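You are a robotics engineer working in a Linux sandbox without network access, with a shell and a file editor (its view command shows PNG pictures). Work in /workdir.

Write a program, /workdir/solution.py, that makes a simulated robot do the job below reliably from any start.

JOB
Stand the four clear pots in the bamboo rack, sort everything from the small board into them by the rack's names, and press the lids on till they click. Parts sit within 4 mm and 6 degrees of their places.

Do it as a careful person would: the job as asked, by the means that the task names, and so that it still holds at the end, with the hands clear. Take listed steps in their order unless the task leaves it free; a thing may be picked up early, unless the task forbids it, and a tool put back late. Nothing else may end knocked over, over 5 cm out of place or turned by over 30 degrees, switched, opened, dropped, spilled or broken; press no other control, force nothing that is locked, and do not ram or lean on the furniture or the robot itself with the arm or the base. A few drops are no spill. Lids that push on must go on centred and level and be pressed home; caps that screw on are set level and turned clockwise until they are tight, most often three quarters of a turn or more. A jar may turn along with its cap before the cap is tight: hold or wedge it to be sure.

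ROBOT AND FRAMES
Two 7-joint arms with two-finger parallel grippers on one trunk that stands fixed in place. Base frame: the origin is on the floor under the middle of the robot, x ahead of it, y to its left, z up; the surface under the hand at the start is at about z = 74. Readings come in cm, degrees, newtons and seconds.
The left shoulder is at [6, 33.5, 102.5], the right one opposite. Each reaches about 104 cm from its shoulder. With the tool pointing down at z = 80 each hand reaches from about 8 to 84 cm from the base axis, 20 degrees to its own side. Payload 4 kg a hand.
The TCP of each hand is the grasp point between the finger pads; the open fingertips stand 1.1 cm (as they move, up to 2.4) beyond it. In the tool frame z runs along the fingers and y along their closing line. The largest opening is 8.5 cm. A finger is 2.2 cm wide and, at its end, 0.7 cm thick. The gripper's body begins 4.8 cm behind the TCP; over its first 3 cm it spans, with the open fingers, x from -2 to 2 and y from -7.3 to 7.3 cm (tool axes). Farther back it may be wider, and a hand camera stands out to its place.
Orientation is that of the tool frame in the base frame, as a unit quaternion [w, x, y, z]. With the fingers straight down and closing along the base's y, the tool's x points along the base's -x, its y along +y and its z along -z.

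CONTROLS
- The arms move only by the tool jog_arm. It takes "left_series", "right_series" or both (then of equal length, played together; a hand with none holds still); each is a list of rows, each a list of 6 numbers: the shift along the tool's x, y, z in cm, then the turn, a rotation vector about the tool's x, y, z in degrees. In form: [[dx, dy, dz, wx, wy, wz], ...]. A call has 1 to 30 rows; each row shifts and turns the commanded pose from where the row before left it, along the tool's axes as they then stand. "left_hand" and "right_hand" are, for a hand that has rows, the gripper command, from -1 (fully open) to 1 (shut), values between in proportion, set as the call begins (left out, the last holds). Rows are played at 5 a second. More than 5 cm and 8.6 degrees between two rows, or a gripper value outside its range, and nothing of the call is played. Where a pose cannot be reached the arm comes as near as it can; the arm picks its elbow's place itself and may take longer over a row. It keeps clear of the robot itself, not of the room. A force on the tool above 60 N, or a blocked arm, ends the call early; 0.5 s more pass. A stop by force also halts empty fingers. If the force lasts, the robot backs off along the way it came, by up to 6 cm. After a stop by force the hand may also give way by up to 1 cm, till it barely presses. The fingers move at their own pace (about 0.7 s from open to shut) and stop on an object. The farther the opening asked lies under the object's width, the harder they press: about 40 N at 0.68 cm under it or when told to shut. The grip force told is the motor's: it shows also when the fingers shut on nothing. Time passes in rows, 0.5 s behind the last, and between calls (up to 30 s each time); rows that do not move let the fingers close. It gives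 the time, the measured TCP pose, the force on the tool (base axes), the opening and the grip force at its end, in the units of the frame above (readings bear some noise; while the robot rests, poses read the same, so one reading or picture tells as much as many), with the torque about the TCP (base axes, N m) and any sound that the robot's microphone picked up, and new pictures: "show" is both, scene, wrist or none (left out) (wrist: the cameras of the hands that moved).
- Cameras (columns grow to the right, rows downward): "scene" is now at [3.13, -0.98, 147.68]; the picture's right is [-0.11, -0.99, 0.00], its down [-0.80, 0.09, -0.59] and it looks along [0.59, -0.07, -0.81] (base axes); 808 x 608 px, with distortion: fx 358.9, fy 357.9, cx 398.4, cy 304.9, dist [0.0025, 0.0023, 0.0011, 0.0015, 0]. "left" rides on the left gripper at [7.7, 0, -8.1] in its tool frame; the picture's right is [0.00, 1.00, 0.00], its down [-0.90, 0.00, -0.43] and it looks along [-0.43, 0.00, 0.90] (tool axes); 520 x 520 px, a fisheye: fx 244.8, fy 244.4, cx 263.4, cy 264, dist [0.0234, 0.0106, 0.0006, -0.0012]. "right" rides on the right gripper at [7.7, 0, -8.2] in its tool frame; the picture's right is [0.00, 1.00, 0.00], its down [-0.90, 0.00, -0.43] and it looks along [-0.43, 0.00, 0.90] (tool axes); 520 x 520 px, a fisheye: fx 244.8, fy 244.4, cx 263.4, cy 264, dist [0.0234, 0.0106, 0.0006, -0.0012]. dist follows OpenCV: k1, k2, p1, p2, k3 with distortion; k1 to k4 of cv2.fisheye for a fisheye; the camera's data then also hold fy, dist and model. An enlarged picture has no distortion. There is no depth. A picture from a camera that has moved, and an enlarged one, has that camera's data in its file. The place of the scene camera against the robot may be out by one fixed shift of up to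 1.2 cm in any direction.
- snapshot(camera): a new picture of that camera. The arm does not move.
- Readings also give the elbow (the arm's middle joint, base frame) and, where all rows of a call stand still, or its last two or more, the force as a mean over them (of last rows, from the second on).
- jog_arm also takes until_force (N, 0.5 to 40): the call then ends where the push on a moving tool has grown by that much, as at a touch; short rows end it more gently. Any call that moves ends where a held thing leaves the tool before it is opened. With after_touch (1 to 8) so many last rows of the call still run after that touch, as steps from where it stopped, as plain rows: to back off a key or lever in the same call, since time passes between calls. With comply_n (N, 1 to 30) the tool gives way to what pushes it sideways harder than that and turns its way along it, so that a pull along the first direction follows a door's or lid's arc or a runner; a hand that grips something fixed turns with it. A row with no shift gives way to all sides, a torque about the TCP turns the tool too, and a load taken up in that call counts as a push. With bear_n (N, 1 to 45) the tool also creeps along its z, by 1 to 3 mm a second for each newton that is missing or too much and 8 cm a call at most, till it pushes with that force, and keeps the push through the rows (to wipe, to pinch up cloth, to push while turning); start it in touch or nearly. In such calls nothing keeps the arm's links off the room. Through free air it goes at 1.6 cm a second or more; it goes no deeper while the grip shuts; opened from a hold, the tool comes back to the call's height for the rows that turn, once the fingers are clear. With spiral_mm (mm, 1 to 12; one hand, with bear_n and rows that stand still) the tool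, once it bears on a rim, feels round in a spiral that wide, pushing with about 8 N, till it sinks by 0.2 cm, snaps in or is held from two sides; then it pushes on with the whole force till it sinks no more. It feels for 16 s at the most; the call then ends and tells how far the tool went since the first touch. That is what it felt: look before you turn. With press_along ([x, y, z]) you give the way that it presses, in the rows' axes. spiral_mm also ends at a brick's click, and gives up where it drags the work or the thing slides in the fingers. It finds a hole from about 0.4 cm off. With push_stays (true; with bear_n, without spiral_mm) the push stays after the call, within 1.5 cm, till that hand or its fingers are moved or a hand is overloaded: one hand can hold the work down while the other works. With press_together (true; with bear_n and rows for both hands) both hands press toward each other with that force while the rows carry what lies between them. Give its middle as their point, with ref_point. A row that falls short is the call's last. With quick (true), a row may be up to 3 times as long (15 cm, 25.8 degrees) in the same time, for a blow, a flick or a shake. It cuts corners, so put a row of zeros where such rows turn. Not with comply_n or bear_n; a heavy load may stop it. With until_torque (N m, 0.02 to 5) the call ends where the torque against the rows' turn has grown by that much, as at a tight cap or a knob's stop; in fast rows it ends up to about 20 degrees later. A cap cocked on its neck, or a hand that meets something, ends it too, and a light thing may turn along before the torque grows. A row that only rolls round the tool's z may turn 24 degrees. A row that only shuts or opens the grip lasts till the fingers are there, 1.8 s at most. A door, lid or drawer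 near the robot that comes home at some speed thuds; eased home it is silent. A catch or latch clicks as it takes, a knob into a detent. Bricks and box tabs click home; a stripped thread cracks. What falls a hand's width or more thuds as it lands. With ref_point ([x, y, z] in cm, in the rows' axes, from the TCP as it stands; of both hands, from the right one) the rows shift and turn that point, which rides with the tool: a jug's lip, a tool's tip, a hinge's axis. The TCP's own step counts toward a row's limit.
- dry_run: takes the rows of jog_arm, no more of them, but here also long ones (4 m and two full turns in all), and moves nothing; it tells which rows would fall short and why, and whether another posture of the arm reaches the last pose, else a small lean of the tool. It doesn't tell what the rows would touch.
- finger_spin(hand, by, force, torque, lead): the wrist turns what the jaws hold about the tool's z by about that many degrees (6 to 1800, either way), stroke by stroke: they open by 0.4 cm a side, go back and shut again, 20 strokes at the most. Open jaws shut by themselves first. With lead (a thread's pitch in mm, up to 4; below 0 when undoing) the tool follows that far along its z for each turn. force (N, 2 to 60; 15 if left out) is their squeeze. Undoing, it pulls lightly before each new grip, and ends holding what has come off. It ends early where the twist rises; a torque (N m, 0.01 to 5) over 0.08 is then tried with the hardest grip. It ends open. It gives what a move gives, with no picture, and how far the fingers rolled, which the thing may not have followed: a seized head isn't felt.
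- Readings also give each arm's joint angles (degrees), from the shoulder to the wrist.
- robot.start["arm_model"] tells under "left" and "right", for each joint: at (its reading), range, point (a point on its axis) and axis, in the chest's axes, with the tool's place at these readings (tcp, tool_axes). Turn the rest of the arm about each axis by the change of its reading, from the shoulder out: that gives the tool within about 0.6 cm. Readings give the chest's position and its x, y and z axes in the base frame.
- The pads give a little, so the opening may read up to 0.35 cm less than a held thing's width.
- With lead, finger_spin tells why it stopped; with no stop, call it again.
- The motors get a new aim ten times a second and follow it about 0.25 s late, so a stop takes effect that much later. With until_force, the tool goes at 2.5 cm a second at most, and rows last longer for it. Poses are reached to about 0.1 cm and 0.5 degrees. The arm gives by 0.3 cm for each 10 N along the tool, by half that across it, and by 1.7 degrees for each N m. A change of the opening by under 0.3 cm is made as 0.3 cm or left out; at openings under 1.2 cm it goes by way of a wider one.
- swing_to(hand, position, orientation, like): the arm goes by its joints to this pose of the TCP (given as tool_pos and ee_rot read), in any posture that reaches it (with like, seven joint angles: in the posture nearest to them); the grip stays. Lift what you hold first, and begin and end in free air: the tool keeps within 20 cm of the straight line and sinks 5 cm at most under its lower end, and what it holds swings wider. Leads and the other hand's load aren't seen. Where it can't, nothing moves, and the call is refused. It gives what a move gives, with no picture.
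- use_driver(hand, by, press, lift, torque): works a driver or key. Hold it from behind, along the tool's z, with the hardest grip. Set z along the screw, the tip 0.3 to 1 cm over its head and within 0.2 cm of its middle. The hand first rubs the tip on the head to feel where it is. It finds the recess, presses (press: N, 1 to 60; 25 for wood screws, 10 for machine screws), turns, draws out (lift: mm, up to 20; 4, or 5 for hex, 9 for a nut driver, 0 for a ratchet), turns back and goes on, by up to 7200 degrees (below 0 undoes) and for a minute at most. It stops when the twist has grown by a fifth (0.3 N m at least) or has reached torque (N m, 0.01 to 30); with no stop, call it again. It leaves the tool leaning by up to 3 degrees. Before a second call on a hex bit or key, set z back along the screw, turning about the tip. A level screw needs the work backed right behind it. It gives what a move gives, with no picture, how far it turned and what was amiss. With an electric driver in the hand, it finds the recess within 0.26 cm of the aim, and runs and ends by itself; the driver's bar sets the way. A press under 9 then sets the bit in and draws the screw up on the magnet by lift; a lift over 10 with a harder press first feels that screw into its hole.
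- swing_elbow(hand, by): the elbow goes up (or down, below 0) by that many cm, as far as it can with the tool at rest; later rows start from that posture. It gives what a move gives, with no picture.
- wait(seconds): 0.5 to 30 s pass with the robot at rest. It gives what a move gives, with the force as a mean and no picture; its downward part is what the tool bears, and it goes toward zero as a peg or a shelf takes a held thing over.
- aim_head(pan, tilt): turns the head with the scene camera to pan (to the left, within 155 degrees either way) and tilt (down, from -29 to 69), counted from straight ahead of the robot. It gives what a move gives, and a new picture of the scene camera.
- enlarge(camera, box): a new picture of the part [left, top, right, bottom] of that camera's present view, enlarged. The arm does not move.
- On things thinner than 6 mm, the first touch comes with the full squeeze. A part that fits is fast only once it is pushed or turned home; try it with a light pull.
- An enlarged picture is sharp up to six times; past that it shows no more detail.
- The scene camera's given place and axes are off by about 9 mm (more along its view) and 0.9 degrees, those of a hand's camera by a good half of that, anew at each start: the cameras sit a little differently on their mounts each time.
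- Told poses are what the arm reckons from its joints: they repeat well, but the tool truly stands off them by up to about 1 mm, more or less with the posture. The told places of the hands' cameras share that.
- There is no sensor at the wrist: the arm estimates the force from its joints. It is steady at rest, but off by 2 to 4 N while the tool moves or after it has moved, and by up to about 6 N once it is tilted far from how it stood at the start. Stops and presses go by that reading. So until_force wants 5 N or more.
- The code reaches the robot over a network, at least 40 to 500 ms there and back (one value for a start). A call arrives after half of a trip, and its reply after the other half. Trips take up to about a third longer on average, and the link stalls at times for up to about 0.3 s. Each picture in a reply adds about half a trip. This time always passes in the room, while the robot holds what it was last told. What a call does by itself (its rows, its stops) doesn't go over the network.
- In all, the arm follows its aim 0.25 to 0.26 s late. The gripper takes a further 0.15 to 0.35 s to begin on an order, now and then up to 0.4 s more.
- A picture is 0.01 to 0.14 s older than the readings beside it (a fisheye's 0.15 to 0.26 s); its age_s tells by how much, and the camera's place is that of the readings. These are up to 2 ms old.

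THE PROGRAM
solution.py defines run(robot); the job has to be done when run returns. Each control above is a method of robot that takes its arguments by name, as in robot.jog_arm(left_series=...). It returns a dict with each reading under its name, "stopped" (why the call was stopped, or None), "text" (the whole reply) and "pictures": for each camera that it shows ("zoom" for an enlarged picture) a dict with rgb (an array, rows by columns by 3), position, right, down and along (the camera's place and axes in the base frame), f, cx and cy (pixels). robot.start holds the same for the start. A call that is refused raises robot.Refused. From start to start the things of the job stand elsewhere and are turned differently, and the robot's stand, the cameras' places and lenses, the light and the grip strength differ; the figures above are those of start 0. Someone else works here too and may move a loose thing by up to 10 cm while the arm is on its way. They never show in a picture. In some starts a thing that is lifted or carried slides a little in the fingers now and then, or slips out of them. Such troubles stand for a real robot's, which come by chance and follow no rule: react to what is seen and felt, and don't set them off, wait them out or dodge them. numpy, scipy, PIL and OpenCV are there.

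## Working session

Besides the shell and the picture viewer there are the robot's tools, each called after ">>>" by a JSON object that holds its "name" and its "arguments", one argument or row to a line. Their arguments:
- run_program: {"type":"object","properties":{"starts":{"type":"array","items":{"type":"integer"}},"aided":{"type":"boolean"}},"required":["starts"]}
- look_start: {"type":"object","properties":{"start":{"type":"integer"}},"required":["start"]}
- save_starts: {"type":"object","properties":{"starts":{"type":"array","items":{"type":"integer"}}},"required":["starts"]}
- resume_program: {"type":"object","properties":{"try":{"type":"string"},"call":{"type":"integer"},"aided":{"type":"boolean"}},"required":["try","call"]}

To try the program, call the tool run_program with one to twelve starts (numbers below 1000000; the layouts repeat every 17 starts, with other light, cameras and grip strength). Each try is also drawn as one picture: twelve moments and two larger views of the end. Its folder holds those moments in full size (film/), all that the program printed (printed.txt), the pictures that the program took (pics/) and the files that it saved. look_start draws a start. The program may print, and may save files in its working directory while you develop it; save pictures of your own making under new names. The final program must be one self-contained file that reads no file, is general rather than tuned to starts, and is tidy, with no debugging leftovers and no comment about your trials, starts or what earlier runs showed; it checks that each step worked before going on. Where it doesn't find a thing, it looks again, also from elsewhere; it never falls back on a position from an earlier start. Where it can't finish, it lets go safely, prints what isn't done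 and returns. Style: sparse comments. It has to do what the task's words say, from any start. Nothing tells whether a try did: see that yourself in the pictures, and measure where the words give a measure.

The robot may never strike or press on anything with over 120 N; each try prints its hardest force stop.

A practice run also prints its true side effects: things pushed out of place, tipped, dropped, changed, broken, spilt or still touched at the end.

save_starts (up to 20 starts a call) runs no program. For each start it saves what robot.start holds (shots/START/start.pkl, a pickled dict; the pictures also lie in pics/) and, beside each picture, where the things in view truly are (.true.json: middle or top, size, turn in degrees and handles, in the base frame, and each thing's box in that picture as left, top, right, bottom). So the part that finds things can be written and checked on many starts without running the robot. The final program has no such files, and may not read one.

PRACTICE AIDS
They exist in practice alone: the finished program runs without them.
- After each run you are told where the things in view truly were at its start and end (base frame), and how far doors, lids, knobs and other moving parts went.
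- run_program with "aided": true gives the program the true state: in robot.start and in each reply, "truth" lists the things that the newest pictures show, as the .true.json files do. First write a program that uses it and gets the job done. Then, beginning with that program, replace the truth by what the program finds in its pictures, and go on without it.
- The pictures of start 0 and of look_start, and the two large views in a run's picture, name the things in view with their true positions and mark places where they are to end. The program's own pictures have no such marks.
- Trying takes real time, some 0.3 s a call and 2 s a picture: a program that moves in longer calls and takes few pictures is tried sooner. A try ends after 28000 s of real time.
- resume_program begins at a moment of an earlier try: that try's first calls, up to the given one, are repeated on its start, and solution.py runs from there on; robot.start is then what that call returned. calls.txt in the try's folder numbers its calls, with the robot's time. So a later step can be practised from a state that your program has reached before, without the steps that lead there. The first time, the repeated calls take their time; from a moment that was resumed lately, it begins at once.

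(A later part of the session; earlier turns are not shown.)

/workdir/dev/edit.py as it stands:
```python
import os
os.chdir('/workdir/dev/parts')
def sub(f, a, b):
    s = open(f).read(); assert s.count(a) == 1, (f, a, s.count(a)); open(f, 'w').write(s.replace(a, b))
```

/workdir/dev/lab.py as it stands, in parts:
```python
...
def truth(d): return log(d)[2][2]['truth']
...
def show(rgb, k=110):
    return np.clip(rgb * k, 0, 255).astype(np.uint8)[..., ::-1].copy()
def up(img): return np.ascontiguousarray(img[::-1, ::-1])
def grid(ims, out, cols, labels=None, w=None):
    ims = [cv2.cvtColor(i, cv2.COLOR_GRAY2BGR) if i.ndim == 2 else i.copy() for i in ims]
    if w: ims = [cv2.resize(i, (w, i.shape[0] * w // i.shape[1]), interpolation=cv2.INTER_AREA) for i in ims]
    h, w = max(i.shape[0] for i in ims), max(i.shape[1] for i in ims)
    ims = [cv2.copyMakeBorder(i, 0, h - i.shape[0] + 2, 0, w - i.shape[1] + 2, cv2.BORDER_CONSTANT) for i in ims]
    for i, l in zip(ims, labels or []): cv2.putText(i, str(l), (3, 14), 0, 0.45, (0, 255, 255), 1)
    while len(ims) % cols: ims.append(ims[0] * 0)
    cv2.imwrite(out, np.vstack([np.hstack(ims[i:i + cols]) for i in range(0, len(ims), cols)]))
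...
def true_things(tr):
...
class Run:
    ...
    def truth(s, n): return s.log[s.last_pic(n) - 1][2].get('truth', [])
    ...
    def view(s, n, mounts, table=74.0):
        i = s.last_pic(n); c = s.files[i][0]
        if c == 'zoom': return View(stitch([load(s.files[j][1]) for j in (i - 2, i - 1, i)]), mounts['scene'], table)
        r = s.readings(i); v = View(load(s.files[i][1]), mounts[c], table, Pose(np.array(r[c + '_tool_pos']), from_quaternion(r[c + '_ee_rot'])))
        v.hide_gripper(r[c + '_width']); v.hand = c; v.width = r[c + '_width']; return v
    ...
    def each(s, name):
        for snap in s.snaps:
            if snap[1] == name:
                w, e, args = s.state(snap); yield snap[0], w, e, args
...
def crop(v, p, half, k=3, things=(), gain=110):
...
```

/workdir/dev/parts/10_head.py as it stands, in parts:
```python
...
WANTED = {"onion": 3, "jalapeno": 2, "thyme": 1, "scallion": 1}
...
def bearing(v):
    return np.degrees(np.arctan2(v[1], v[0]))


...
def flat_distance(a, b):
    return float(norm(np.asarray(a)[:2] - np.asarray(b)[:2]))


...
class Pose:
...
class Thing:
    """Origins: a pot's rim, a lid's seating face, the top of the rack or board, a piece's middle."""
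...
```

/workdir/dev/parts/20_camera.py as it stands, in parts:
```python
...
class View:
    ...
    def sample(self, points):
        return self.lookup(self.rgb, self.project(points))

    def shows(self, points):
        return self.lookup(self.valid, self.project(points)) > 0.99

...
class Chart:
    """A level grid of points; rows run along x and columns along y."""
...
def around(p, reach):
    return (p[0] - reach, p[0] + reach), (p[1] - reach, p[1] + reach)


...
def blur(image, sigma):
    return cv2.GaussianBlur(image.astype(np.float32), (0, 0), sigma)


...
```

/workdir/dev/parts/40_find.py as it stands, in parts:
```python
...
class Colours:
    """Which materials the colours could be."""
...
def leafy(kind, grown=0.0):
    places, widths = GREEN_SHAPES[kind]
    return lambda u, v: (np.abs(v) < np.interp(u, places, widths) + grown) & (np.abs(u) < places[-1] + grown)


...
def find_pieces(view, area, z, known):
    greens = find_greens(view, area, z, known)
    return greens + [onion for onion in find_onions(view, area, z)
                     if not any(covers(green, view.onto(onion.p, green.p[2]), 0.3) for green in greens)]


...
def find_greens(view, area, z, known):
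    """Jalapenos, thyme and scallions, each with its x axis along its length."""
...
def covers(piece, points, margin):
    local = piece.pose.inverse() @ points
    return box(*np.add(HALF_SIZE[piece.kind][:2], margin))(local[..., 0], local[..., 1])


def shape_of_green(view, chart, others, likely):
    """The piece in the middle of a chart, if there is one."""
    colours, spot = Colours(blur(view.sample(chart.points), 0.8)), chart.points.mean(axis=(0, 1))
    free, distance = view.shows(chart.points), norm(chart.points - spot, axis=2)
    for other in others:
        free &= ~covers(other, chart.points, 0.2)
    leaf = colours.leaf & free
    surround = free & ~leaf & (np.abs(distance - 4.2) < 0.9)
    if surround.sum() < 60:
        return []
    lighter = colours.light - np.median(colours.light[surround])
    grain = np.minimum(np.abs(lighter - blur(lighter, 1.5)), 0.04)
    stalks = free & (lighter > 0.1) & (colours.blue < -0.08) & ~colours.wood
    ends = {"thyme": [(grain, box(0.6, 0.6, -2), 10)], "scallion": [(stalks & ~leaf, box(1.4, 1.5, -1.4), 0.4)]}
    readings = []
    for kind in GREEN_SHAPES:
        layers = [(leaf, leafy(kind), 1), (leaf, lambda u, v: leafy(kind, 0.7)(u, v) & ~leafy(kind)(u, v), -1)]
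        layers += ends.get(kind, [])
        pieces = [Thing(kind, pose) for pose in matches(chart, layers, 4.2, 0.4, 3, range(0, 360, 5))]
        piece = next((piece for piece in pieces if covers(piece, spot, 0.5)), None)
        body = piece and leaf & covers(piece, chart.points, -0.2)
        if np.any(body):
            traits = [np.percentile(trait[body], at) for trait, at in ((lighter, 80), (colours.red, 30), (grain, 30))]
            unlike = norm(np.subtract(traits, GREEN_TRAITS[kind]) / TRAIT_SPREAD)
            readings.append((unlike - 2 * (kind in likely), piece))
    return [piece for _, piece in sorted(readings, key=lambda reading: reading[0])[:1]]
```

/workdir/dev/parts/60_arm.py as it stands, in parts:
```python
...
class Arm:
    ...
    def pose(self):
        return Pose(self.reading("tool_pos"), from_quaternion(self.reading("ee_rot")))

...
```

```bash
cd /workdir/dev; cat sumr.py | head -60; cat t31.py; cat lab.py; for s in 51 52 53 60; do echo == $s; grep -n "FAULT" ../runs/029_start$s/notes.txt; done
```

```text
from lab import *
import re
for r in runs(*sys.argv[1:]):
    N=open(r.d+'/notes.txt').read().split('\n')
    print('==',r.name,len(r.log),'calls')
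    ins=[(n,w) for n,w,e,a in r.each('inspect') if a[0]==0]
    if ins and r.truth(ins[-1][0]):
        n,w=ins[-1]; s=w.seat(0)
        print('  onions',[f'r{flat_distance(u.p,s):.1f}/{bearing(u.p-s):.0f}/z{u.p[2]}' for u in true_things(r.truth(n)) if u.kind=='onion'])
    presses=[]; 
    for n,k,x in r.log:
        if 'bear_n' in k: presses.append(f"{k['bear_n']}{'s' if 'spiral_mm' in k else ''}{'!' if x and x.get('heard') else ''}")
    lid=[re.search(r'-> (\S+)',l).group(1) for i,l in enumerate(N) if ' feel ' in l and i and 'find_seat' in N[i-1] and 'load(lid' in N[i-1]]
    pot=[re.search(r'-> (\S+)',l).group(1) for i,l in enumerate(N) if ' feel ' in l and i and 'find_seat' in N[i-1] and 'load(pot' in N[i-1]]
    pc=[(re.search(r'-> (\S+)',l) or 'xx')[1] for i,l in enumerate(N) if ' feel ' in l and i and 'find_seat' in N[i-1] and not re.search('load.(pot|lid)',N[i-1])]
    print('  presses',' '.join(presses),'| lid',' '.join(lid),'| pot',' '.join(pot),'| pieces',' '.join(pc))
    for l in N:
        if ('SETBACK' in l and re.search(r'\] (do|stand_pot|sort_piece|press_lid|put_aside|put_down) ',l) and 'afresh' not in l) or 'FAULT' in l or 'REACH' in l or ('HEARD' in l and 'snap' not in l) or ('STOPPED' in l and 'it sank' not in l): print('  ',l[:170])
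from lab import *
r=Run(sys.argv[1])
for i in range(int(sys.argv[2]),int(sys.argv[3])+1):
    n,k,x=r.log[i-1]
    h=[h for h in HANDS if h+'_series' in k]
    if not h: print(i,n,k); continue
    h=h[0]
    print(i,n,len(k[h+'_series']),'ask',round((1-k[h+'_hand'])*8.5/2,2) if h+'_hand' in k else None,{a:b for a,b in k.items() if h not in a},'t',x['t'],x[h+'_tool_pos'],'w',x[h+'_width'],'gf',x[h+'_gripper_force'],'F',x[h+'_wrist_force'],x.get('heard'),(x['stopped'] or '')[:70])
import glob, json, pickle, os, sys
import numpy as np, cv2
np.set_printoptions(precision=2, suppress=True, linewidth=170)
def source(upto='99'):
    return ''.join(open(f).read() for f in sorted(glob.glob('/workdir/dev/parts/*.py')) if os.path.basename(f)[:2] <= upto)
for f in sorted(glob.glob('/workdir/dev/parts/*.py')):
    exec(compile(open(f).read(), f, 'exec'))
def load(path):
    p = json.load(open(path[:-4] + '.json')); p['rgb'] = cv2.imread(path)[..., ::-1].copy(); return p
SURVEYS = sorted(glob.glob('/workdir/runs/01[012]_start*'), key=lambda d: int(d.split('start')[1]) % 17)
def name(d): return d.split('start')[1]
def log(d): return pickle.load(open(d + '/log.pkl', 'rb'))
def truth(d): return log(d)[2][2]['truth']
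def scene(d, mount=None):
    return View(stitch([load(f) for f in sorted(glob.glob(d + '/pics/*_zoom.png'))[:3]]), mount or Mount(), 74.0)
def show(rgb, k=110):
    return np.clip(rgb * k, 0, 255).astype(np.uint8)[..., ::-1].copy()
def up(img): return np.ascontiguousarray(img[::-1, ::-1])
def grid(ims, out, cols, labels=None, w=None):
    ims = [cv2.cvtColor(i, cv2.COLOR_GRAY2BGR) if i.ndim == 2 else i.copy() for i in ims]
    if w: ims = [cv2.resize(i, (w, i.shape[0] * w // i.shape[1]), interpolation=cv2.INTER_AREA) for i in ims]
    h, w = max(i.shape[0] for i in ims), max(i.shape[1] for i in ims)
    ims = [cv2.copyMakeBorder(i, 0, h - i.shape[0] + 2, 0, w - i.shape[1] + 2, cv2.BORDER_CONSTANT) for i in ims]
    for i, l in zip(ims, labels or []): cv2.putText(i, str(l), (3, 14), 0, 0.45, (0, 255, 255), 1)
    while len(ims) % cols: ims.append(ims[0] * 0)
    cv2.imwrite(out, np.vstack([np.hstack(ims[i:i + cols]) for i in range(0, len(ims), cols)]))
def hand_views(d, mounts, only=None):
    out = []; last = None
    for i, (n, k, r) in enumerate(log(d)):
        if 'left_tool_pos' in r: last = r
        if n == 'snapshot' and k['camera'] in HANDS:
            h = k['camera']; f = min(glob.glob(f'{d}/pics/*_{h}.png'), key=lambda f: np.linalg.norm(np.array(json.load(open(f[:-4] + '.json'))['position']) - r['pictures'][h]['position']))
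            v = View(load(f), mounts[h], 74.0, Pose(np.array(last[h + '_tool_pos']), from_quaternion(last[h + '_ee_rot'])))
            v.hide_gripper(last[h + '_width']); v.file = f; out.append(v)
    return out
def true_things(tr):
    out = []
    for t in tr:
        c = np.array(t['centre'])
        if 'pizza' in t['name'] or not any(k in t['name'] for k in ('pot', 'rack', *WANTED)): continue
        if t['name'] == 'prep pot': out.append(Thing('pot', Pose(at_height(c, t['foot_top_z'][0] + RIM_HEIGHT))))
        elif 'rack' in t['name']: out.append(Thing('rack', Pose(at_height(c, 76), about_z(t['yaw']))))
        elif 'lid' in t['name']: out.append(Thing('lid', Pose(at_height(c, t['foot_top_z'][0] + PLUG_DEPTH))))
        else: out.append(Thing([k for k in WANTED if k in t['name']][0], Pose(c, about_z(t['yaw'] + 45))))
    return out
def draw(view, things, im=None, colour=(0, 0, 255), k=1):
    im = show(view.rgb) if im is None else im
    for t in things:
        if t.kind in ('jalapeno', 'thyme', 'scallion'):
            pts = [rectangle(HALF_SIZE[t.kind][:2], 0.4)[0]]
        else: pts = [o[0] for o in outlines(t, t.pose.inverse() @ view.pose.p)]
        for q in view.project(t.pose @ np.vstack(pts)):
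            cv2.circle(im, tuple(int(round(v)) for v in (q + .5) * k - .5), 0 if k == 1 else 1, colour, -1)
    return im
def calibrated(d):
    ms, th = pickle.load(open('/workdir/dev/cal.pkl', 'rb'))[d]
    return {n: Mount(e, g) for n, (e, g) in ms.items()}, [Thing(k, Pose(p, R)) for k, p, R in th]
class Run:
    def __init__(s, d):
        s.d = d = d if d.startswith('/') else glob.glob('/workdir/runs/' + d)[0]
        s.name = os.path.basename(d).replace('_start', 's')
        s.log = pickle.load(open(d + '/log.pkl', 'rb')); s.snaps = [(n, f, pickle.loads(b)) for n, f, b in pickle.load(open(d + '/snaps.pkl', 'rb'))]
        files = {c: sorted(glob.glob(f'{d}/pics/*_{c}.png'), key=lambda f: int(os.path.basename(f).split('_')[0]))[c != 'zoom':] for c in ('left', 'right', 'scene', 'zoom')}
        s.files = {}
        for i, (n, k, r) in enumerate(s.log):
            for c in (r or {}).get('pictures', {}): s.files[i + 1] = (c, files[c].pop(0))
    def last_pic(s, n): return max(i for i in s.files if i <= n)
    def readings(s, n): return next(r for _, _, r in s.log[:n][::-1] if r and 'left_tool_pos' in r)
    def truth(s, n): return s.log[s.last_pic(n) - 1][2].get('truth', [])
    def picture(s, n): return load(s.files[s.last_pic(n)][1])
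    def view(s, n, mounts, table=74.0):
        i = s.last_pic(n); c = s.files[i][0]
        if c == 'zoom': return View(stitch([load(s.files[j][1]) for j in (i - 2, i - 1, i)]), mounts['scene'], table)
        r = s.readings(i); v = View(load(s.files[i][1]), mounts[c], table, Pose(np.array(r[c + '_tool_pos']), from_quaternion(r[c + '_ee_rot'])))
        v.hide_gripper(r[c + '_width']); v.hand = c; v.width = r[c + '_width']; return v
    def state(s, snap):
        n, f, b = snap; w = World(); w.table, w.area = b['table'], b['area']
        for k, p, R in b['things']:
            t = Thing(k, Pose(p, R))
            if k in ('rack', 'board'): setattr(w, k, t)
            elif k == 'sheet': w.sheets.append(t)
            else: w.things.append(t)
        e = Eyes(None, w); e.mounts = {c: Mount(er.copy(), g) for c, (er, g) in b['mounts'].items()}
        return w, e, b['args']
    def each(s, name):
        for snap in s.snaps:
            if snap[1] == name:
                w, e, args = s.state(snap); yield snap[0], w, e, args
def runs(*pats): return [Run(d) for p in pats for d in sorted(glob.glob('/workdir/runs/' + p)) if os.path.exists(d + '/snaps.pkl')]
def crop(v, p, half, k=3, things=(), gain=110):
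    c = np.clip(v.project(np.array([p]))[0].round().astype(int), 0, v.rgb.shape[1::-1]); o = c - half
    im = cv2.warpAffine(v.rgb, np.array([[k, 0, (.5 - o[0]) * k - .5], [0, k, (.5 - o[1]) * k - .5]], float), (2 * half * k,) * 2, flags=cv2.INTER_CUBIC)
    im = show(im, gain)
    for ts, col in things:
        for t in ts:
            pts = [rectangle(HALF_SIZE[t.kind][:2], 0.4)[0]] if t.kind in ('jalapeno', 'thyme', 'scallion') else [x[0] for x in outlines(t, t.pose.inverse() @ v.pose.p)]
            for q in v.project(t.pose @ np.vstack(pts)): cv2.circle(im, tuple(int(round(x)) for x in (q - o + .5) * k - .5), 1, col, -1)
    return im
def scatter(pts, u, v, size=420):
    """pts: list of (x, y, colour, cross)"""
    im = np.full((size, size, 3), 255, np.uint8); P = np.array([p[:2] for p in pts], float); lo, hi = np.nanmin(P, 0), np.nanmax(P, 0); lo, hi = lo - .06 * (hi - lo), hi + .06 * (hi - lo)
    f = lambda x, y: (int((x - lo[0]) / (hi[0] - lo[0]) * size), int(size - (y - lo[1]) / (hi[1] - lo[1]) * size))
    for ax in 0, 1:
        st = min((s for s in (.01, .02, .05, .1, .2, .5, 1, 2, 5, 10) if (hi - lo)[ax] / s < 9), default=10)
        for t in np.arange(np.ceil(lo[ax] / st) * st, hi[ax], st):
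            a, b = (f(t, lo[1]), f(t, hi[1])) if ax == 0 else (f(lo[0], t), f(hi[0], t)); cv2.line(im, a, b, (220, 220, 220)); cv2.putText(im, f'{t:.2g}' if abs(t) > 1e-9 else '0', (a[0] + 1, a[1] - 3), 0, .35, (0, 0, 0))
    for x, y, c, cross in pts:
        if np.isfinite(x + y): cv2.drawMarker(im, f(x, y), c, cv2.MARKER_TILTED_CROSS, 6) if cross else cv2.circle(im, f(x, y), 2, c, -1)
    cv2.putText(im, f'x {u}  y {v}', (120, 14), 0, .5, (0, 0, 0)); return im
== 51
41:[79] FAULT drop pot [ 49.34 -31.43  83.68]y-101 5/14
73:[129] FAULT drop onion [63.54 26.61 87.21]y169 7/24
104:[172] FAULT drop jalapeno [62.02 -7.8  84.3 ]y90r-15p0 27/28
158:[249] FAULT drop lid [59.38 20.42 86.08]y159r-0p24 15/28
== 52
30:[65] FAULT drop pot [ 62.44 -10.66  83.35]y-90 10/12
80:[130] FAULT drop onion [64.28 43.42 87.5 ]y-165 4/29
112:[174] FAULT drop jalapeno [55.37 22.44 84.67]y-170 11/37
203:[321] FAULT drop lid [ 62.08 -18.    86.81]y-53r0p-10 13/18
== 53
8:[36] FAULT drop pot [40.96 -2.73 81.36]y-45 1/11
77:[124] FAULT drop onion [41.86 25.07 87.21]y101 7/21
122:[322] FAULT drop jalapeno [69.74  3.55 84.27]y140r0p15 3/15
199:[432] FAULT drop lid [ 38.43 -50.78  79.85]y-127 1/15
== 60
19:[50] FAULT drop pot [39.26 -7.92 83.71]y-75 3/11
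85:[140] FAULT drop onion [52.98 22.64 87.21]y70 11/21
116:[183] FAULT drop jalapeno [48.87 -7.32 86.87]y135 23/30
194:[295] FAULT drop lid [ 43.39 -46.77  79.88]y-105r0p-10 1/14
```

```bash
cd /workdir/dev; grep -n "SETBACK\|FAULT" ../runs/029_start52/notes.txt | cut -c1-220; echo; awk -F'[][]' '$2>=165 && $2<=240' ../runs/029_start52/notes.txt | cut -c1-600
```

```text
30:[65] FAULT drop pot [ 62.44 -10.66  83.35]y-90 10/12
80:[130] FAULT drop onion [64.28 43.42 87.5 ]y-165 4/29
82:[134] sort_piece (left, 0) SETBACK the onion slipped out of the fingers
83:[134] do (onion, 0) SETBACK the onion has to be tried afresh
112:[174] FAULT drop jalapeno [55.37 22.44 84.67]y-170 11/37
113:[178] sort_piece (left, 1) SETBACK the jalapeno slipped out of the fingers
114:[178] do (jalapeno, 1) SETBACK the jalapeno has to be tried afresh
117:[187] locate (jalapeno@[53.45 22.48 76.54]yaw10) SETBACK the jalapeno is not where it was seen
118:[187] do (jalapeno, 1) SETBACK the jalapeno is not where it was seen
121:[196] locate (jalapeno@[53.58 22.48 76.54]yaw10) SETBACK the jalapeno is not where it was seen
122:[196] do (jalapeno, 1) SETBACK the jalapeno is not where it was seen
131:[217] locate (jalapeno@[53.68 22.4  76.54]yaw10) SETBACK the jalapeno is not where it was seen
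132:[217] do (jalapeno, 1) SETBACK the jalapeno is not where it was seen
203:[321] FAULT drop lid [ 62.08 -18.    86.81]y-53r0p-10 13/18
204:[325] press_lid (right, 2) SETBACK the lid slipped out of the fingers
205:[325] do (lid, 2) SETBACK the lid has to be tried afresh

[165] feel ([67.71  0.32 79.1 ]y135r0p15) -> -0.01 at [67.67  0.28 79.09]y135r0p15 w1.93 gf12 F[-2.2  0.2 -0.4] 
[168] inspect (1) -> (jalapeno) jalapeno@[68.05 -0.27 76.14]yaw120 err[0.05 0.13] z76.0 t0
[168] sort_piece (left, 1) ->  
[168] do (jalapeno, 1) ->  
[168] choose (jalapeno@[54.44 42.61 75.14]yaw10, ..) -> (left, <c0.1 [54.44 42.61 76.72]y-170 o4.0>) 
[170] locate (jalapeno@[54.44 42.61 75.14]yaw10) ->  jalapeno@[54.81 42.67 75.14]yaw10 err[ 0.21 -0.13] z75.0 t0
[170] choose (jalapeno@[54.81 42.67 75.14]yaw10, .., (left)) -> (left, <c0.1 [54.81 42.67 76.72]y-170 o4.0>) 
[172] feel ([54.81 42.67 76.72]y-170) -> -0.01 at [54.81 42.7  76.71]y-170 w4.00 gf0 F[-0.4  0.3  0.3] 
[173] squeeze (2.10) ->  at [54.81 42.69 76.72]y-170 w1.95 gf15 F[-0.4  0.3  0.4] 
[174] FAULT drop jalapeno [55.37 22.44 84.67]y-170 11/37
[178] sort_piece (left, 1) SETBACK the jalapeno slipped out of the fingers
[178] do (jalapeno, 1) SETBACK the jalapeno has to be tried afresh
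[185] survey () -> view table 74.14 rack@[65.63 -5.63 76.14]yaw-90 err[0.03 0.07] z75.0 t0; pot@[66.86  9.43 80.04]tilt0 err[0.06 0.03] z77.3 t0; pot@[66.84 -0.43 80.04]tilt0 err[ 0.04 -0.03] z77.3 t0; pot@[ 66.81 -10.71  80.04]tilt0 err[ 0.11 -0.01] z77.3 t0; pot@[ 66.91 -20.86  80.04]tilt0 err[0.11 0.04] z77.3 t0; onion@[64.85  8.72 76.74]yaw0 err[0.15 0.12] z76.6 t0; onion@[66.84 11.8  76.74]yaw0 err[-0.06 -0.  ] z76.5 t143; onion@[68.6   8.07 76.74]yaw0 err[0.1  0.17] z76.6 t0; jalapeno@[68.08 -0.19 76.14]yaw120 err[0.08 0.21] z76.0 t0; lid@[ 48.33 -39.74  74.74]tilt0 err[ 0.13 -0.04] z75.
[185] choose (jalapeno@[53.45 22.48 76.54]yaw10, ..) -> (left, <c1.1 [53.45 22.48 78.27]y-170 o4.0>) 
[187] locate (jalapeno@[53.45 22.48 76.54]yaw10) SETBACK the jalapeno is not where it was seen
[187] do (jalapeno, 1) SETBACK the jalapeno is not where it was seen
[194] survey () -> view table 74.14 rack@[65.63 -5.63 76.14]yaw-90 err[0.03 0.07] z75.0 t0; pot@[66.86  9.43 80.04]tilt0 err[0.06 0.03] z77.3 t0; pot@[66.84 -0.43 80.04]tilt0 err[ 0.04 -0.03] z77.3 t0; pot@[ 66.81 -10.71  80.04]tilt0 err[ 0.11 -0.01] z77.3 t0; pot@[ 66.91 -20.86  80.04]tilt0 err[0.11 0.04] z77.3 t0; onion@[64.85  8.72 76.74]yaw0 err[0.15 0.12] z76.6 t0; onion@[66.84 11.8  76.74]yaw0 err[-0.06 -0.  ] z76.5 t143; onion@[68.6   8.07 76.74]yaw0 err[0.1  0.17] z76.6 t0; jalapeno@[68.08 -0.19 76.14]yaw120 err[0.08 0.21] z76.0 t0; lid@[ 48.33 -39.74  74.74]tilt0 err[ 0.13 -0.04] z75.
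[194] choose (jalapeno@[53.58 22.48 76.54]yaw10, ..) -> (left, <c1.1 [53.58 22.48 78.27]y-170 o4.0>) 
[196] locate (jalapeno@[53.58 22.48 76.54]yaw10) SETBACK the jalapeno is not where it was seen
[196] do (jalapeno, 1) SETBACK the jalapeno is not where it was seen
[203] survey () -> view table 74.14 rack@[65.63 -5.63 76.14]yaw-90 err[0.03 0.07] z75.0 t0; pot@[66.86  9.43 80.04]tilt0 err[0.06 0.03] z77.3 t0; pot@[66.84 -0.43 80.04]tilt0 err[ 0.04 -0.03] z77.3 t0; pot@[ 66.81 -10.71  80.04]tilt0 err[ 0.11 -0.01] z77.3 t0; pot@[ 66.91 -20.86  80.04]tilt0 err[0.11 0.04] z77.3 t0; onion@[64.85  8.72 76.74]yaw0 err[0.15 0.12] z76.6 t0; onion@[66.84 11.8  76.74]yaw0 err[-0.06 -0.  ] z76.5 t143; onion@[68.6   8.07 76.74]yaw0 err[0.1  0.17] z76.6 t0; jalapeno@[68.08 -0.19 76.14]yaw120 err[0.08 0.21] z76.0 t0; lid@[ 48.33 -39.74  74.74]tilt0 err[ 0.13 -0.04] z75.
[205] inspect (0) -> (onion, onion, onion) onion@[64.83  8.43 76.74]yaw0 err[ 0.13 -0.17] z76.6 t0; onion@[68.59  7.82 76.74]yaw0 err[ 0.09 -0.08] z76.6 t0; onion@[66.86 11.69 76.74]yaw-0 err[-0.04 -0.11] z76.5 t143
[207] inspect (1) -> (jalapeno) jalapeno@[68.04 -0.28 76.14]yaw120 err[0.04 0.12] z76.0 t0
[210] inspect (2) -> () 
[212] inspect (3) -> () 
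[215] search (jalapeno) ->  
[215] do (jalapeno, 1) ->  
[215] choose (jalapeno@[53.68 22.4  76.54]yaw10, ..) -> (left, <c1.1 [53.68 22.4  78.27]y-170 o4.0>) 
[217] locate (jalapeno@[53.68 22.4  76.54]yaw10) SETBACK the jalapeno is not where it was seen
[217] do (jalapeno, 1) SETBACK the jalapeno is not where it was seen
[224] survey () -> view table 74.14 rack@[65.63 -5.63 76.14]yaw-90 err[0.03 0.07] z75.0 t0; pot@[66.86  9.43 80.04]tilt0 err[0.06 0.03] z77.3 t0; pot@[66.84 -0.43 80.04]tilt0 err[ 0.04 -0.03] z77.3 t0; pot@[ 66.81 -10.71  80.04]tilt0 err[ 0.11 -0.01] z77.3 t0; pot@[ 66.91 -20.86  80.04]tilt0 err[0.11 0.04] z77.3 t0; onion@[64.83  8.43 76.74]yaw-0 err[ 0.13 -0.17] z76.6 t0; onion@[68.59  7.82 76.74]yaw-0 err[ 0.09 -0.08] z76.6 t0; onion@[66.86 11.69 76.74]yaw-0 err[-0.04 -0.11] z76.5 t143; jalapeno@[68.04 -0.28 76.14]yaw120 err[0.04 0.12] z76.0 t0; lid@[ 48.33 -39.74  74.74]tilt0 err[ 0.13 -0.0
[226] inspect (0) -> (onion, onion, onion) onion@[64.82  8.43 76.74]yaw0 err[ 0.12 -0.17] z76.6 t0; onion@[68.59  7.82 76.74]yaw-0 err[ 0.09 -0.08] z76.6 t0; onion@[66.85 11.69 76.74]yaw-0 err[-0.05 -0.11] z76.5 t143
[228] inspect (1) -> (jalapeno) jalapeno@[68.04 -0.28 76.14]yaw120 err[0.04 0.12] z76.0 t0
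[231] inspect (2) -> () 
[233] inspect (3) -> () 
[236] search (jalapeno) ->  
[236] do (jalapeno, 1) ->  
[236] choose (jalapeno@[53.6  22.4  76.54]yaw10, ..) -> (left, <c1.1 [53.6  22.4  78.27]y-170 o4.0>) 
[238] locate (jalapeno@[53.6  22.4  76.54]yaw10) ->  jalapeno@[54.04 22.5  76.54]yaw15 err[ 0.64 -0.2 ] z76.4 t0
[238] choose (jalapeno@[54.04 22.5  76.54]yaw15, .., (left)) -> (left, <c1.1 [54.04 22.5  78.27]y-165 o4.0>) 
[240] feel ([54.04 22.5  78.27]y-165) -> -0.03 at [54.05 22.54 78.24]y-165 w4.05 gf0 F[-2.8  1.9  1.1] 
```

```bash
cd /workdir/dev; cat > t38.py <<'EOF'
from lab import *
r=Run('029_start52')
ims=[]
for n,w,e,a in r.each('locate'):
    if n in (187,196,217,238):
        v=r.view(n,e.mounts,w.table)
        kind,p,R=a[0]
        tt=[t for t in true_things(r.truth(n)) if t.kind==kind and flat_distance(t.p,p)<5]
        print(n,p,[t.p for t in tt], v.tool.p)
        ims.append(crop(v,p,70,3))
        found=find_pieces(v,around(p,14),p[2]-1.0,w.things)
        print('  ',[(t.kind,t.p,bearing(t.pose.R[:,0])) for t in found])
        ch=Chart(around(p,6.5),p[2],0.13); c=Colours(blur(v.sample(ch.points),0.8))
        im=show(v.sample(ch.points)); im2=im.copy(); im2[c.leaf&v.shows(ch.points)]=(0,0,255); im2[~v.shows(ch.points)]=0
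        ims.append(cv2.resize(up(im2),(420,420),interpolation=cv2.INTER_NEAREST))
grid(ims,'m0.png',4)
EOF
python t38.py
```

```text
187 [53.45 22.48 76.54] [array([53.4, 22.7, 76.4])] [53.53 22.53 85.32]
   [('scallion', array([50.1 , 21.94, 76.54]), np.float64(0.0)), ('thyme', array([67.53, 35.35, 76.54]), np.float64(70.0)), ('onion', array([66.85, 11.77, 76.76]), np.float64(2.274405519935333e-17)), ('onion', array([64.96,  9.08, 77.46]), np.float64(1.149936533461073e-15))]
196 [53.58 22.48 76.54] [array([53.4, 22.7, 76.4])] [53.6  22.52 85.22]
   [('scallion', array([50.19, 21.81, 76.54]), np.float64(0.0)), ('thyme', array([67.53, 35.35, 76.54]), np.float64(70.0)), ('onion', array([66.82, 11.76, 76.78]), np.float64(-1.161862251735649e-15)), ('onion', array([68.4 ,  8.21, 76.83]), np.float64(-4.844524491471898e-16)), ('onion', array([41.02, 17.63, 77.19]), np.float64(1.067581208576649e-15)), ('onion', array([65.3 ,  8.62, 77.13]), np.float64(-9.55042821980312e-16))]
217 [53.68 22.4  76.54] [array([53.4, 22.7, 76.4])] [53.65 22.35 85.17]
   [('scallion', array([50.16, 21.86, 76.54]), np.float64(0.0)), ('thyme', array([67.5 , 35.14, 76.54]), np.float64(70.0)), ('onion', array([41.01, 17.56, 77.11]), np.float64(-1.87226154042736e-15))]
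238 [53.6  22.4  76.54] [array([53.4, 22.7, 76.4])] [53.51 22.36 85.2 ]
   [('scallion', array([50.08, 21.99, 76.54]), np.float64(0.0)), ('jalapeno', array([54.04, 22.5 , 76.54]), np.float64(14.999999999999998)), ('thyme', array([67.42, 35.14, 76.54]), np.float64(70.0)), ('onion', array([66.83, 11.78, 76.78]), np.float64(-1.5671239708644253e-16))]
```

View /workdir/dev/m0.png

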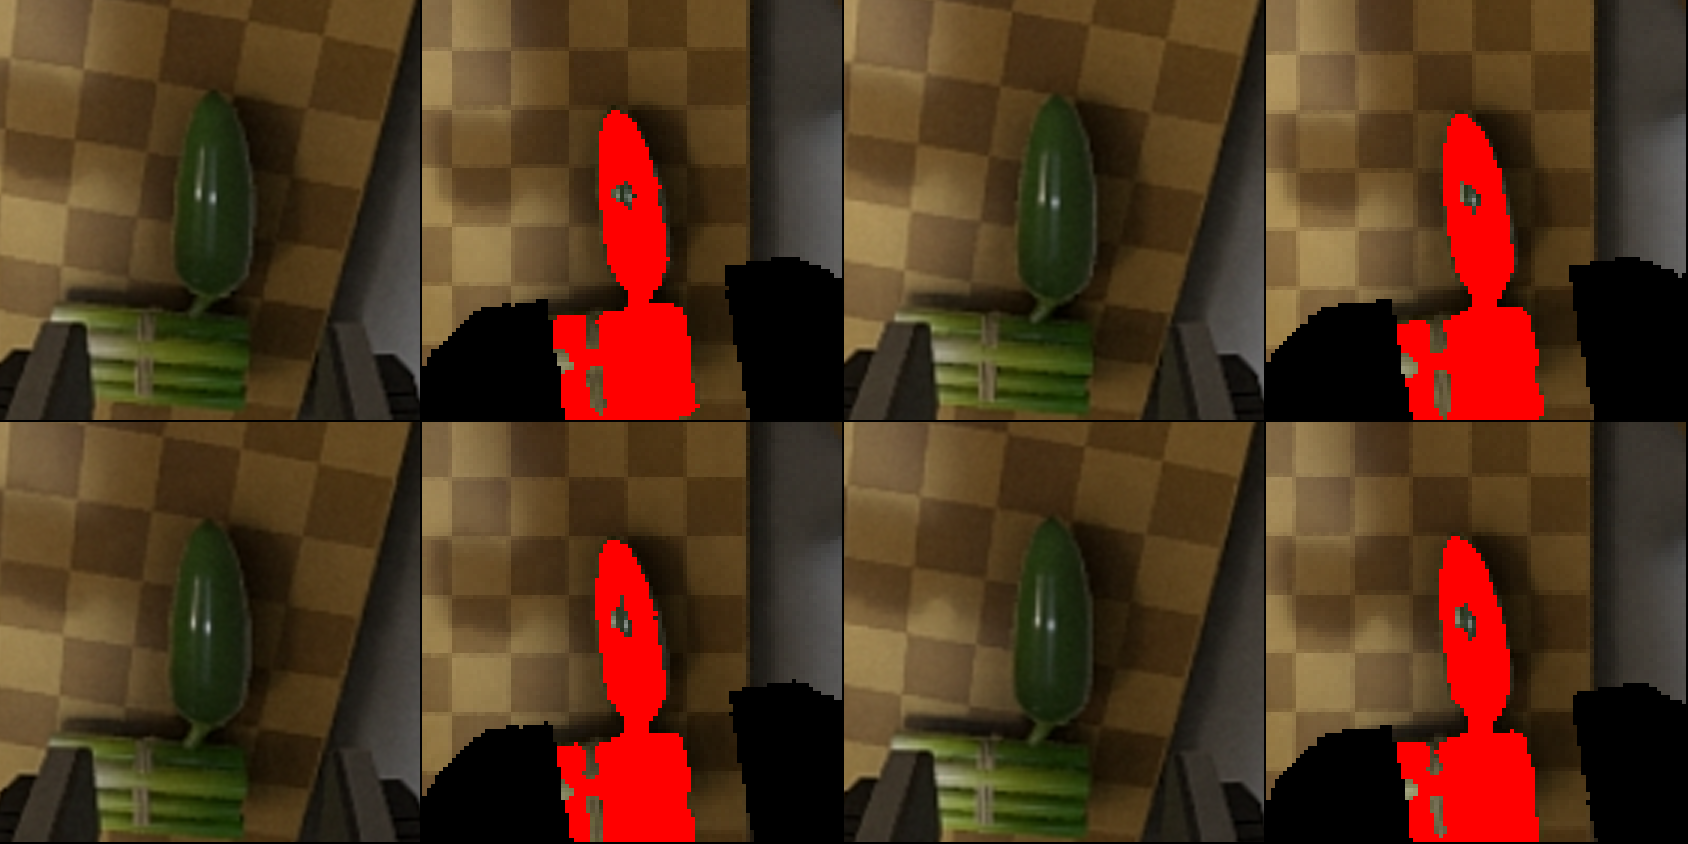

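```bash
cd /workdir/dev; cat > t38.py <<'EOF'
from lab import *
import lab
r=Run('029_start52')
ims=[]
m=lab.matches
def mm(chart,layers,reach,least,spacing,yaws=(0,)):
    out=m(chart,layers,reach,least,spacing,yaws)
    print('   match',len(layers),[(p.p[:2],round(bearing(p.R[:,0]))) for p in out])
    return out
lab.matches=mm
for n,w,e,a in r.each('locate'):
    if n in (196,):
        v=r.view(n,e.mounts,w.table)
        kind,p,R=a[0]
        found=lab.find_greens(v,around(p,14),p[2]-1.0,w.things)
        print([(t.kind,t.p) for t in w.things if t.kind in WANTED])
        ims.append(cv2.resize(show(v.rgb),(780,780)))
        ims.append(crop(v,[41.0,17.6,77.1],65,6,[([Thing('onion',Pose(np.array([41.02,17.63,77.19])))],(0,0,255))]))
grid(ims,'m0.png',2)
EOF
python t38.py; cat t12.py; cat parts/20_camera.py
```

```text
   match 1 [(array([47.98, 21.68]), 0), (array([52.48, 22.28]), 0), (array([66.88, 35.48]), 0)]
   match 2 [(array([52.4, 22.2]), -165), (array([48.63, 22.46]), 60)]
   match 3 [(array([49.41, 23.24]), -90)]
   match 3 [(array([50.19, 21.81]), 0)]
   match 2 [(array([67.66, 35.61]), -110)]
   match 3 [(array([67.53, 35.35]), 70)]
   match 3 []
[('onion', array([64.85,  8.72, 76.74])), ('onion', array([66.84, 11.8 , 76.74])), ('onion', array([68.6 ,  8.07, 76.74])), ('jalapeno', array([68.08, -0.19, 76.14])), ('scallion', array([48.54, 23.63, 76.59])), ('thyme', array([67.85, 36.38, 75.04])), ('jalapeno', array([53.58, 22.48, 76.54]))]
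from lab import *
kinds=sys.argv[1].split(','); ims=[];L=[];E=[]
for r in runs(*sys.argv[2:]):
    for n,w,e,a in r.each('locate'):
        k,p,R=a[0]
        if k not in kinds or abs(w.table-74)>0.5: continue
        v=r.view(n,e.mounts,w.table); t=min(w.all(k),key=lambda t:norm(t.p-p)); t0=Thing(k,t.pose)
        T=[u for u in true_things(r.truth(n)) if u.kind==k]; u=min(T,key=lambda u:flat_distance(u.p,p)) if T else t0
        try: e.locate(v,t); err=t.p-u.p; ok=True
        except Setback: ok=False; err=t0.p-u.p
        if ok: E.append(err)
        if not ok or norm(err[:2])>float(os.environ.get('TOL',0.35)):
            ims.append(crop(v,u.p,80,3,[([t0],(255,0,0))]+[([t],(0,0,255))]*ok)); L.append(f'{r.name} {n} {"" if ok else "LOST"} {err.round(1)}')
E=np.array(E); print(len(E),'found; rms',np.sqrt((E**2).mean(0)),'median',np.median(np.abs(E),axis=0),len(ims),'shown')
if ims: grid(ims[:24],'m0.png',6 if len(ims)>12 else 4,L,w=320 if len(ims)>12 else 440)


# ---------------------------------------------------------------- pictures

@dataclass
class Mount:
    """What is learnt about one camera: how it really sits, and its colour cast."""
    error: np.ndarray = field(default_factory=lambda: np.zeros(6))
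    gain: np.ndarray = None


class View:
    """A picture with its geometry. Colours are scaled so that the table reads about (1, 1, 1)."""

    def __init__(self, picture, mount, table, tool=None):
        self.mount, self.tool = mount, tool
        self.told = Pose(np.array(picture["position"], float),
                         np.array([picture[name] for name in ("right", "down", "along")], float).T)
        self.focal = np.array([picture["f"], picture.get("fy", picture["f"])], float)
        self.centre = np.array([picture["cx"], picture["cy"]], float)
        self.fisheye = picture.get("model") == "fisheye"
        self.dist = picture.get("dist")
        self.rgb = np.asarray(picture["rgb"], np.float32)
        self.valid = np.float32(picture.get("covered", np.ones(self.rgb.shape[:2])))
        if self.fisheye:
            pixels = np.indices(self.valid.shape)[::-1].transpose(1, 2, 0)
            self.valid[norm((pixels - self.centre) / self.focal, axis=2) > FISHEYE_EDGE] = 0
        if mount.gain is None:
            mount.gain = 1 / commonest_colour(self.sample(Chart(WORK_AREA, table, 1.0).points))
        burnt = picture.get("burnt", self.rgb[..., 0] > 248)
        self.rgb = self.rgb * mount.gain
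        red, green, blue = np.moveaxis(self.rgb, -1, 0)
        red[burnt] = np.maximum(red, 1.4 * green - 0.4 * np.minimum(blue, green))[burnt]

    @property
    def pose(self):
        return self.told @ Pose(self.mount.error[:3], turn(self.mount.error[3:]))

    def bend(self, angle):
        return angle * (1 + sum(k * angle ** (2 * i + 2) for i, k in enumerate(self.dist)))

    def project(self, points):
        local = self.pose.inverse() @ points
        flat, depth = local[..., :2], local[..., 2:]
        if self.fisheye:
            off_axis = np.maximum(norm(flat, axis=-1, keepdims=True), 1e-9)
            angle = np.minimum(np.arctan2(off_axis, depth), 1.6)
            return self.centre + self.focal * flat / off_axis * self.bend(angle)
        return self.centre + self.focal * flat / np.maximum(depth, 1e-3)

    def lookup(self, image, pixels):
        grid = pixels.astype(np.float32).reshape(-1, pixels.shape[-2], 2)
        values = cv2.remap(image, grid[..., 0], grid[..., 1], cv2.INTER_LINEAR)
        return values.reshape(pixels.shape[:-1] + image.shape[2:])

    def sample(self, points):
        return self.lookup(self.rgb, self.project(points))

    def shows(self, points):
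        return self.lookup(self.valid, self.project(points)) > 0.99

    def onto(self, points, z):
        """Where the lines of sight through the points meet the level z."""
        eye = self.pose.p
        points = np.asarray(points, float)
        return eye + (points - eye) * (z - eye[2]) / (points[..., 2:] - eye[2])

    def blank(self, points):
        outline = cv2.convexHull(self.project(points).round().astype(np.int32))
        cv2.fillConvexPoly(self.valid, outline, 0.0)

    def hide_gripper(self, width):
        """Ignore the part of a hand camera's picture that its own gripper fills."""
        inner, tip = width / 2, fingertip(width)
        finger = (-0.2, -0.3), (1.1, -0.3), (1.7, 0.7), (1.9, 4), (-0.2, 4)
        for side in (1, -1):
            self.blank(self.tool @ [(x, side * (inner + y), tip - z) for x in (-1.3, 1.3) for y, z in finger])
            self.blank(self.tool @ list(product([0], (side * inner, side * 9, side * 20), (-0.6, -8))))
        self.blank(self.tool @ list(product([0], (-8, 0, 8), (-3.6, -8))))


class Chart:
    """A level grid of points; rows run along x and columns along y."""

    def __init__(self, area, z, step):
        (x0, x1), (y0, y1) = area
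        x, y = np.meshgrid(np.arange(x0, x1, step), np.arange(y0, y1, step), indexing="ij")
        self.points = np.dstack([x, y, np.full_like(x, z)])
        self.step, self.z = step, z

    def cells(self, length):
        return max(1, round(length / self.step))


def around(p, reach):
    return (p[0] - reach, p[0] + reach), (p[1] - reach, p[1] + reach)


def stitch(tiles):
    """One evenly exposed picture from enlarged ones that share their camera's place."""
    f = tiles[0]["f"]
    corners = np.array([(np.array(corner) - [t["cx"], t["cy"]]) * f / t["f"] for t in tiles
                        for corner in ((0, 0), t["rgb"].shape[1::-1])])
    origin = corners.min(axis=0)
    width, height = np.ptp(corners, axis=0).astype(int)
    canvas, burnt = np.zeros((height, width, 3), np.float32), np.zeros((height, width), bool)
    for t in tiles:
        scale = f / t["f"]
        placing = np.c_[scale * np.eye(2), -origin - scale * np.array([t["cx"], t["cy"]])]
        layer = cv2.warpAffine(np.dstack([t["rgb"], np.ones(t["rgb"].shape[:2])]), placing, (width, height))
        rgb, covered = layer[..., :3], layer[..., 3] > 0.99
        shared = covered & (canvas.min(axis=2) > 30) & (rgb.min(axis=2) > 30)
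        exposure = np.median(canvas[shared] / rgb[shared], axis=0) if shared.any() else 1.0
        canvas[covered], burnt[covered] = rgb[covered] * exposure, rgb[covered, 0] > 248
    return dict(tiles[0], rgb=canvas, burnt=burnt, covered=canvas.any(axis=2), cx=-origin[0], cy=-origin[1])


def commonest_colour(rgb):
    colours = rgb[rgb.min(axis=-1) > 20]
    traits = np.log(colours) @ np.array([[1, 0, 0], [-1, -1, 0.15], [0, 1, 0]])
    trials = traits[::max(1, len(traits) // 300)]
    near = norm(trials[:, None] - traits, axis=2) < 0.04
    return np.median(colours[near[near.sum(axis=1).argmax()]], axis=0).astype(np.float32)


def blur(image, sigma):
    return cv2.GaussianBlur(image.astype(np.float32), (0, 0), sigma)


def disc(radius):
    return cv2.getStructuringElement(cv2.MORPH_ELLIPSE, (2 * radius + 1,) * 2)


def peaks(score, least, spacing):
    rows, columns = np.nonzero((score >= least) & (score == ndimage.maximum_filter(score, 2 * spacing + 1)))
    order = np.argsort(-score[rows, columns])
    return list(zip(rows[order], columns[order]))
```

View /workdir/dev/m0.png

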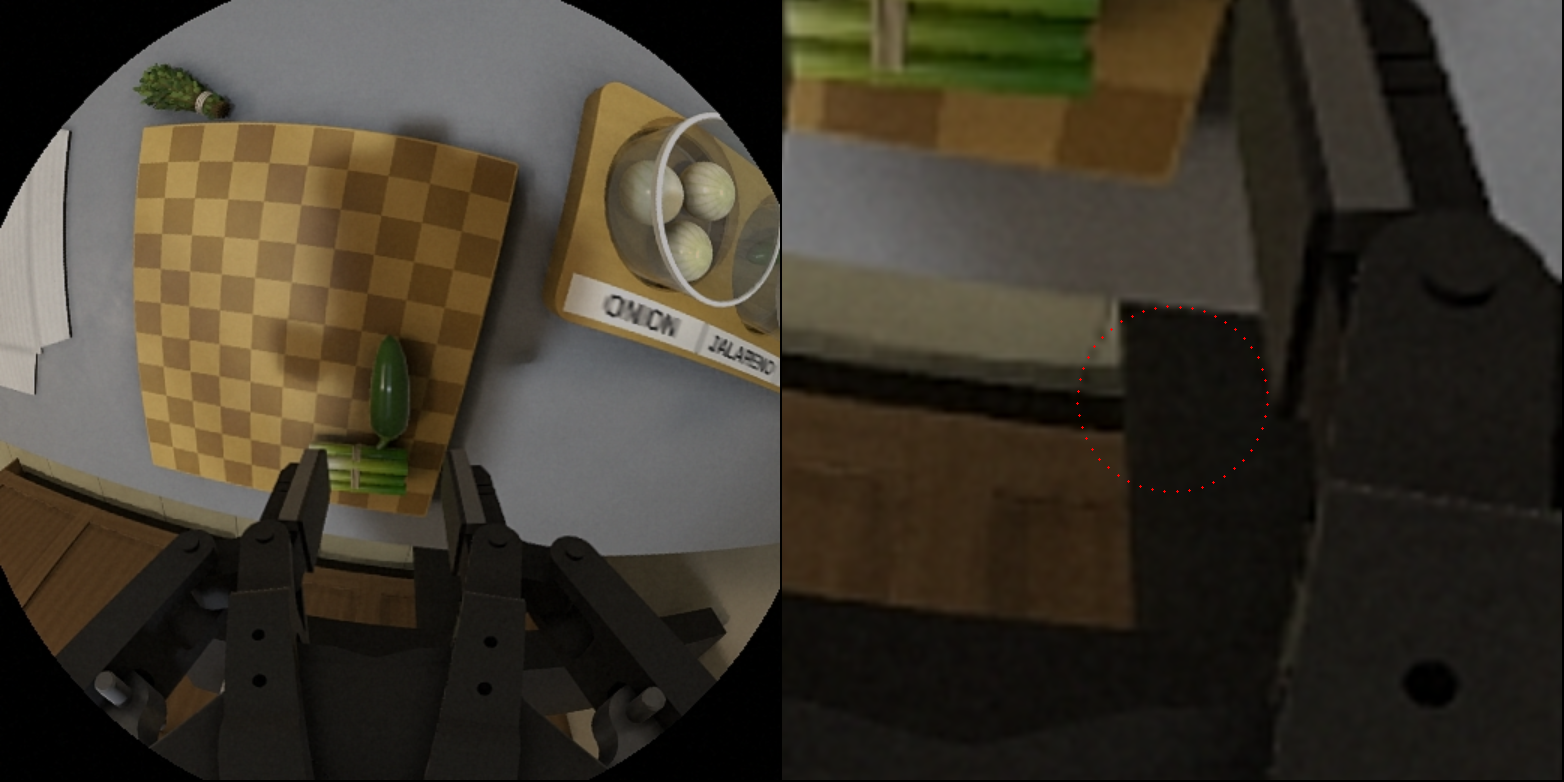

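```bash
cd /workdir/dev; cp -r parts parts_029; (time TOL=0.5 python t12.py jalapeno,thyme,scallion '018*' '019*' '028*' '029*') 2>&1 | tail -5; cp m0.png m1.png
python - <<'EOF'
from edit import *
sub('40_find.py', """    free, distance = view.shows(chart.points), norm(chart.points - spot, axis=2)
    for other in others:
        free &= ~covers(other, chart.points, 0.2)
""", """    hidden, distance = ~view.shows(chart.points), norm(chart.points - spot, axis=2)
    free = ~np.any([hidden, *(covers(other, chart.points, 0.2) for other in others)], axis=0)
""")
sub('40_find.py', """        layers = [(leaf, leafy(kind), 1), (leaf, lambda u, v: leafy(kind, 0.7)(u, v) & ~leafy(kind)(u, v), -1)]
        layers += ends.get(kind, [])
""", """        layers = [(leaf + 0.35 * hidden, leafy(kind), 1), *ends.get(kind, []),
                  (leaf, lambda u, v: leafy(kind, 0.7)(u, v) & ~leafy(kind)(u, v), -1)]
""")
EOF
(time TOL=0.5 python t12.py jalapeno,thyme,scallion '018*' '019*' '028*' '029*') 2>&1 | tail -5
```

```text
185 found; rms [0.22 0.19 0.13] median [0.14 0.13 0.05] 10 shown

real	7m2.312s
user	6m38.624s
sys	0m1.365s
Still running in the background as job /tmp/bash_jobs.1000/2993a4d918c7 (pid 8430).
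```

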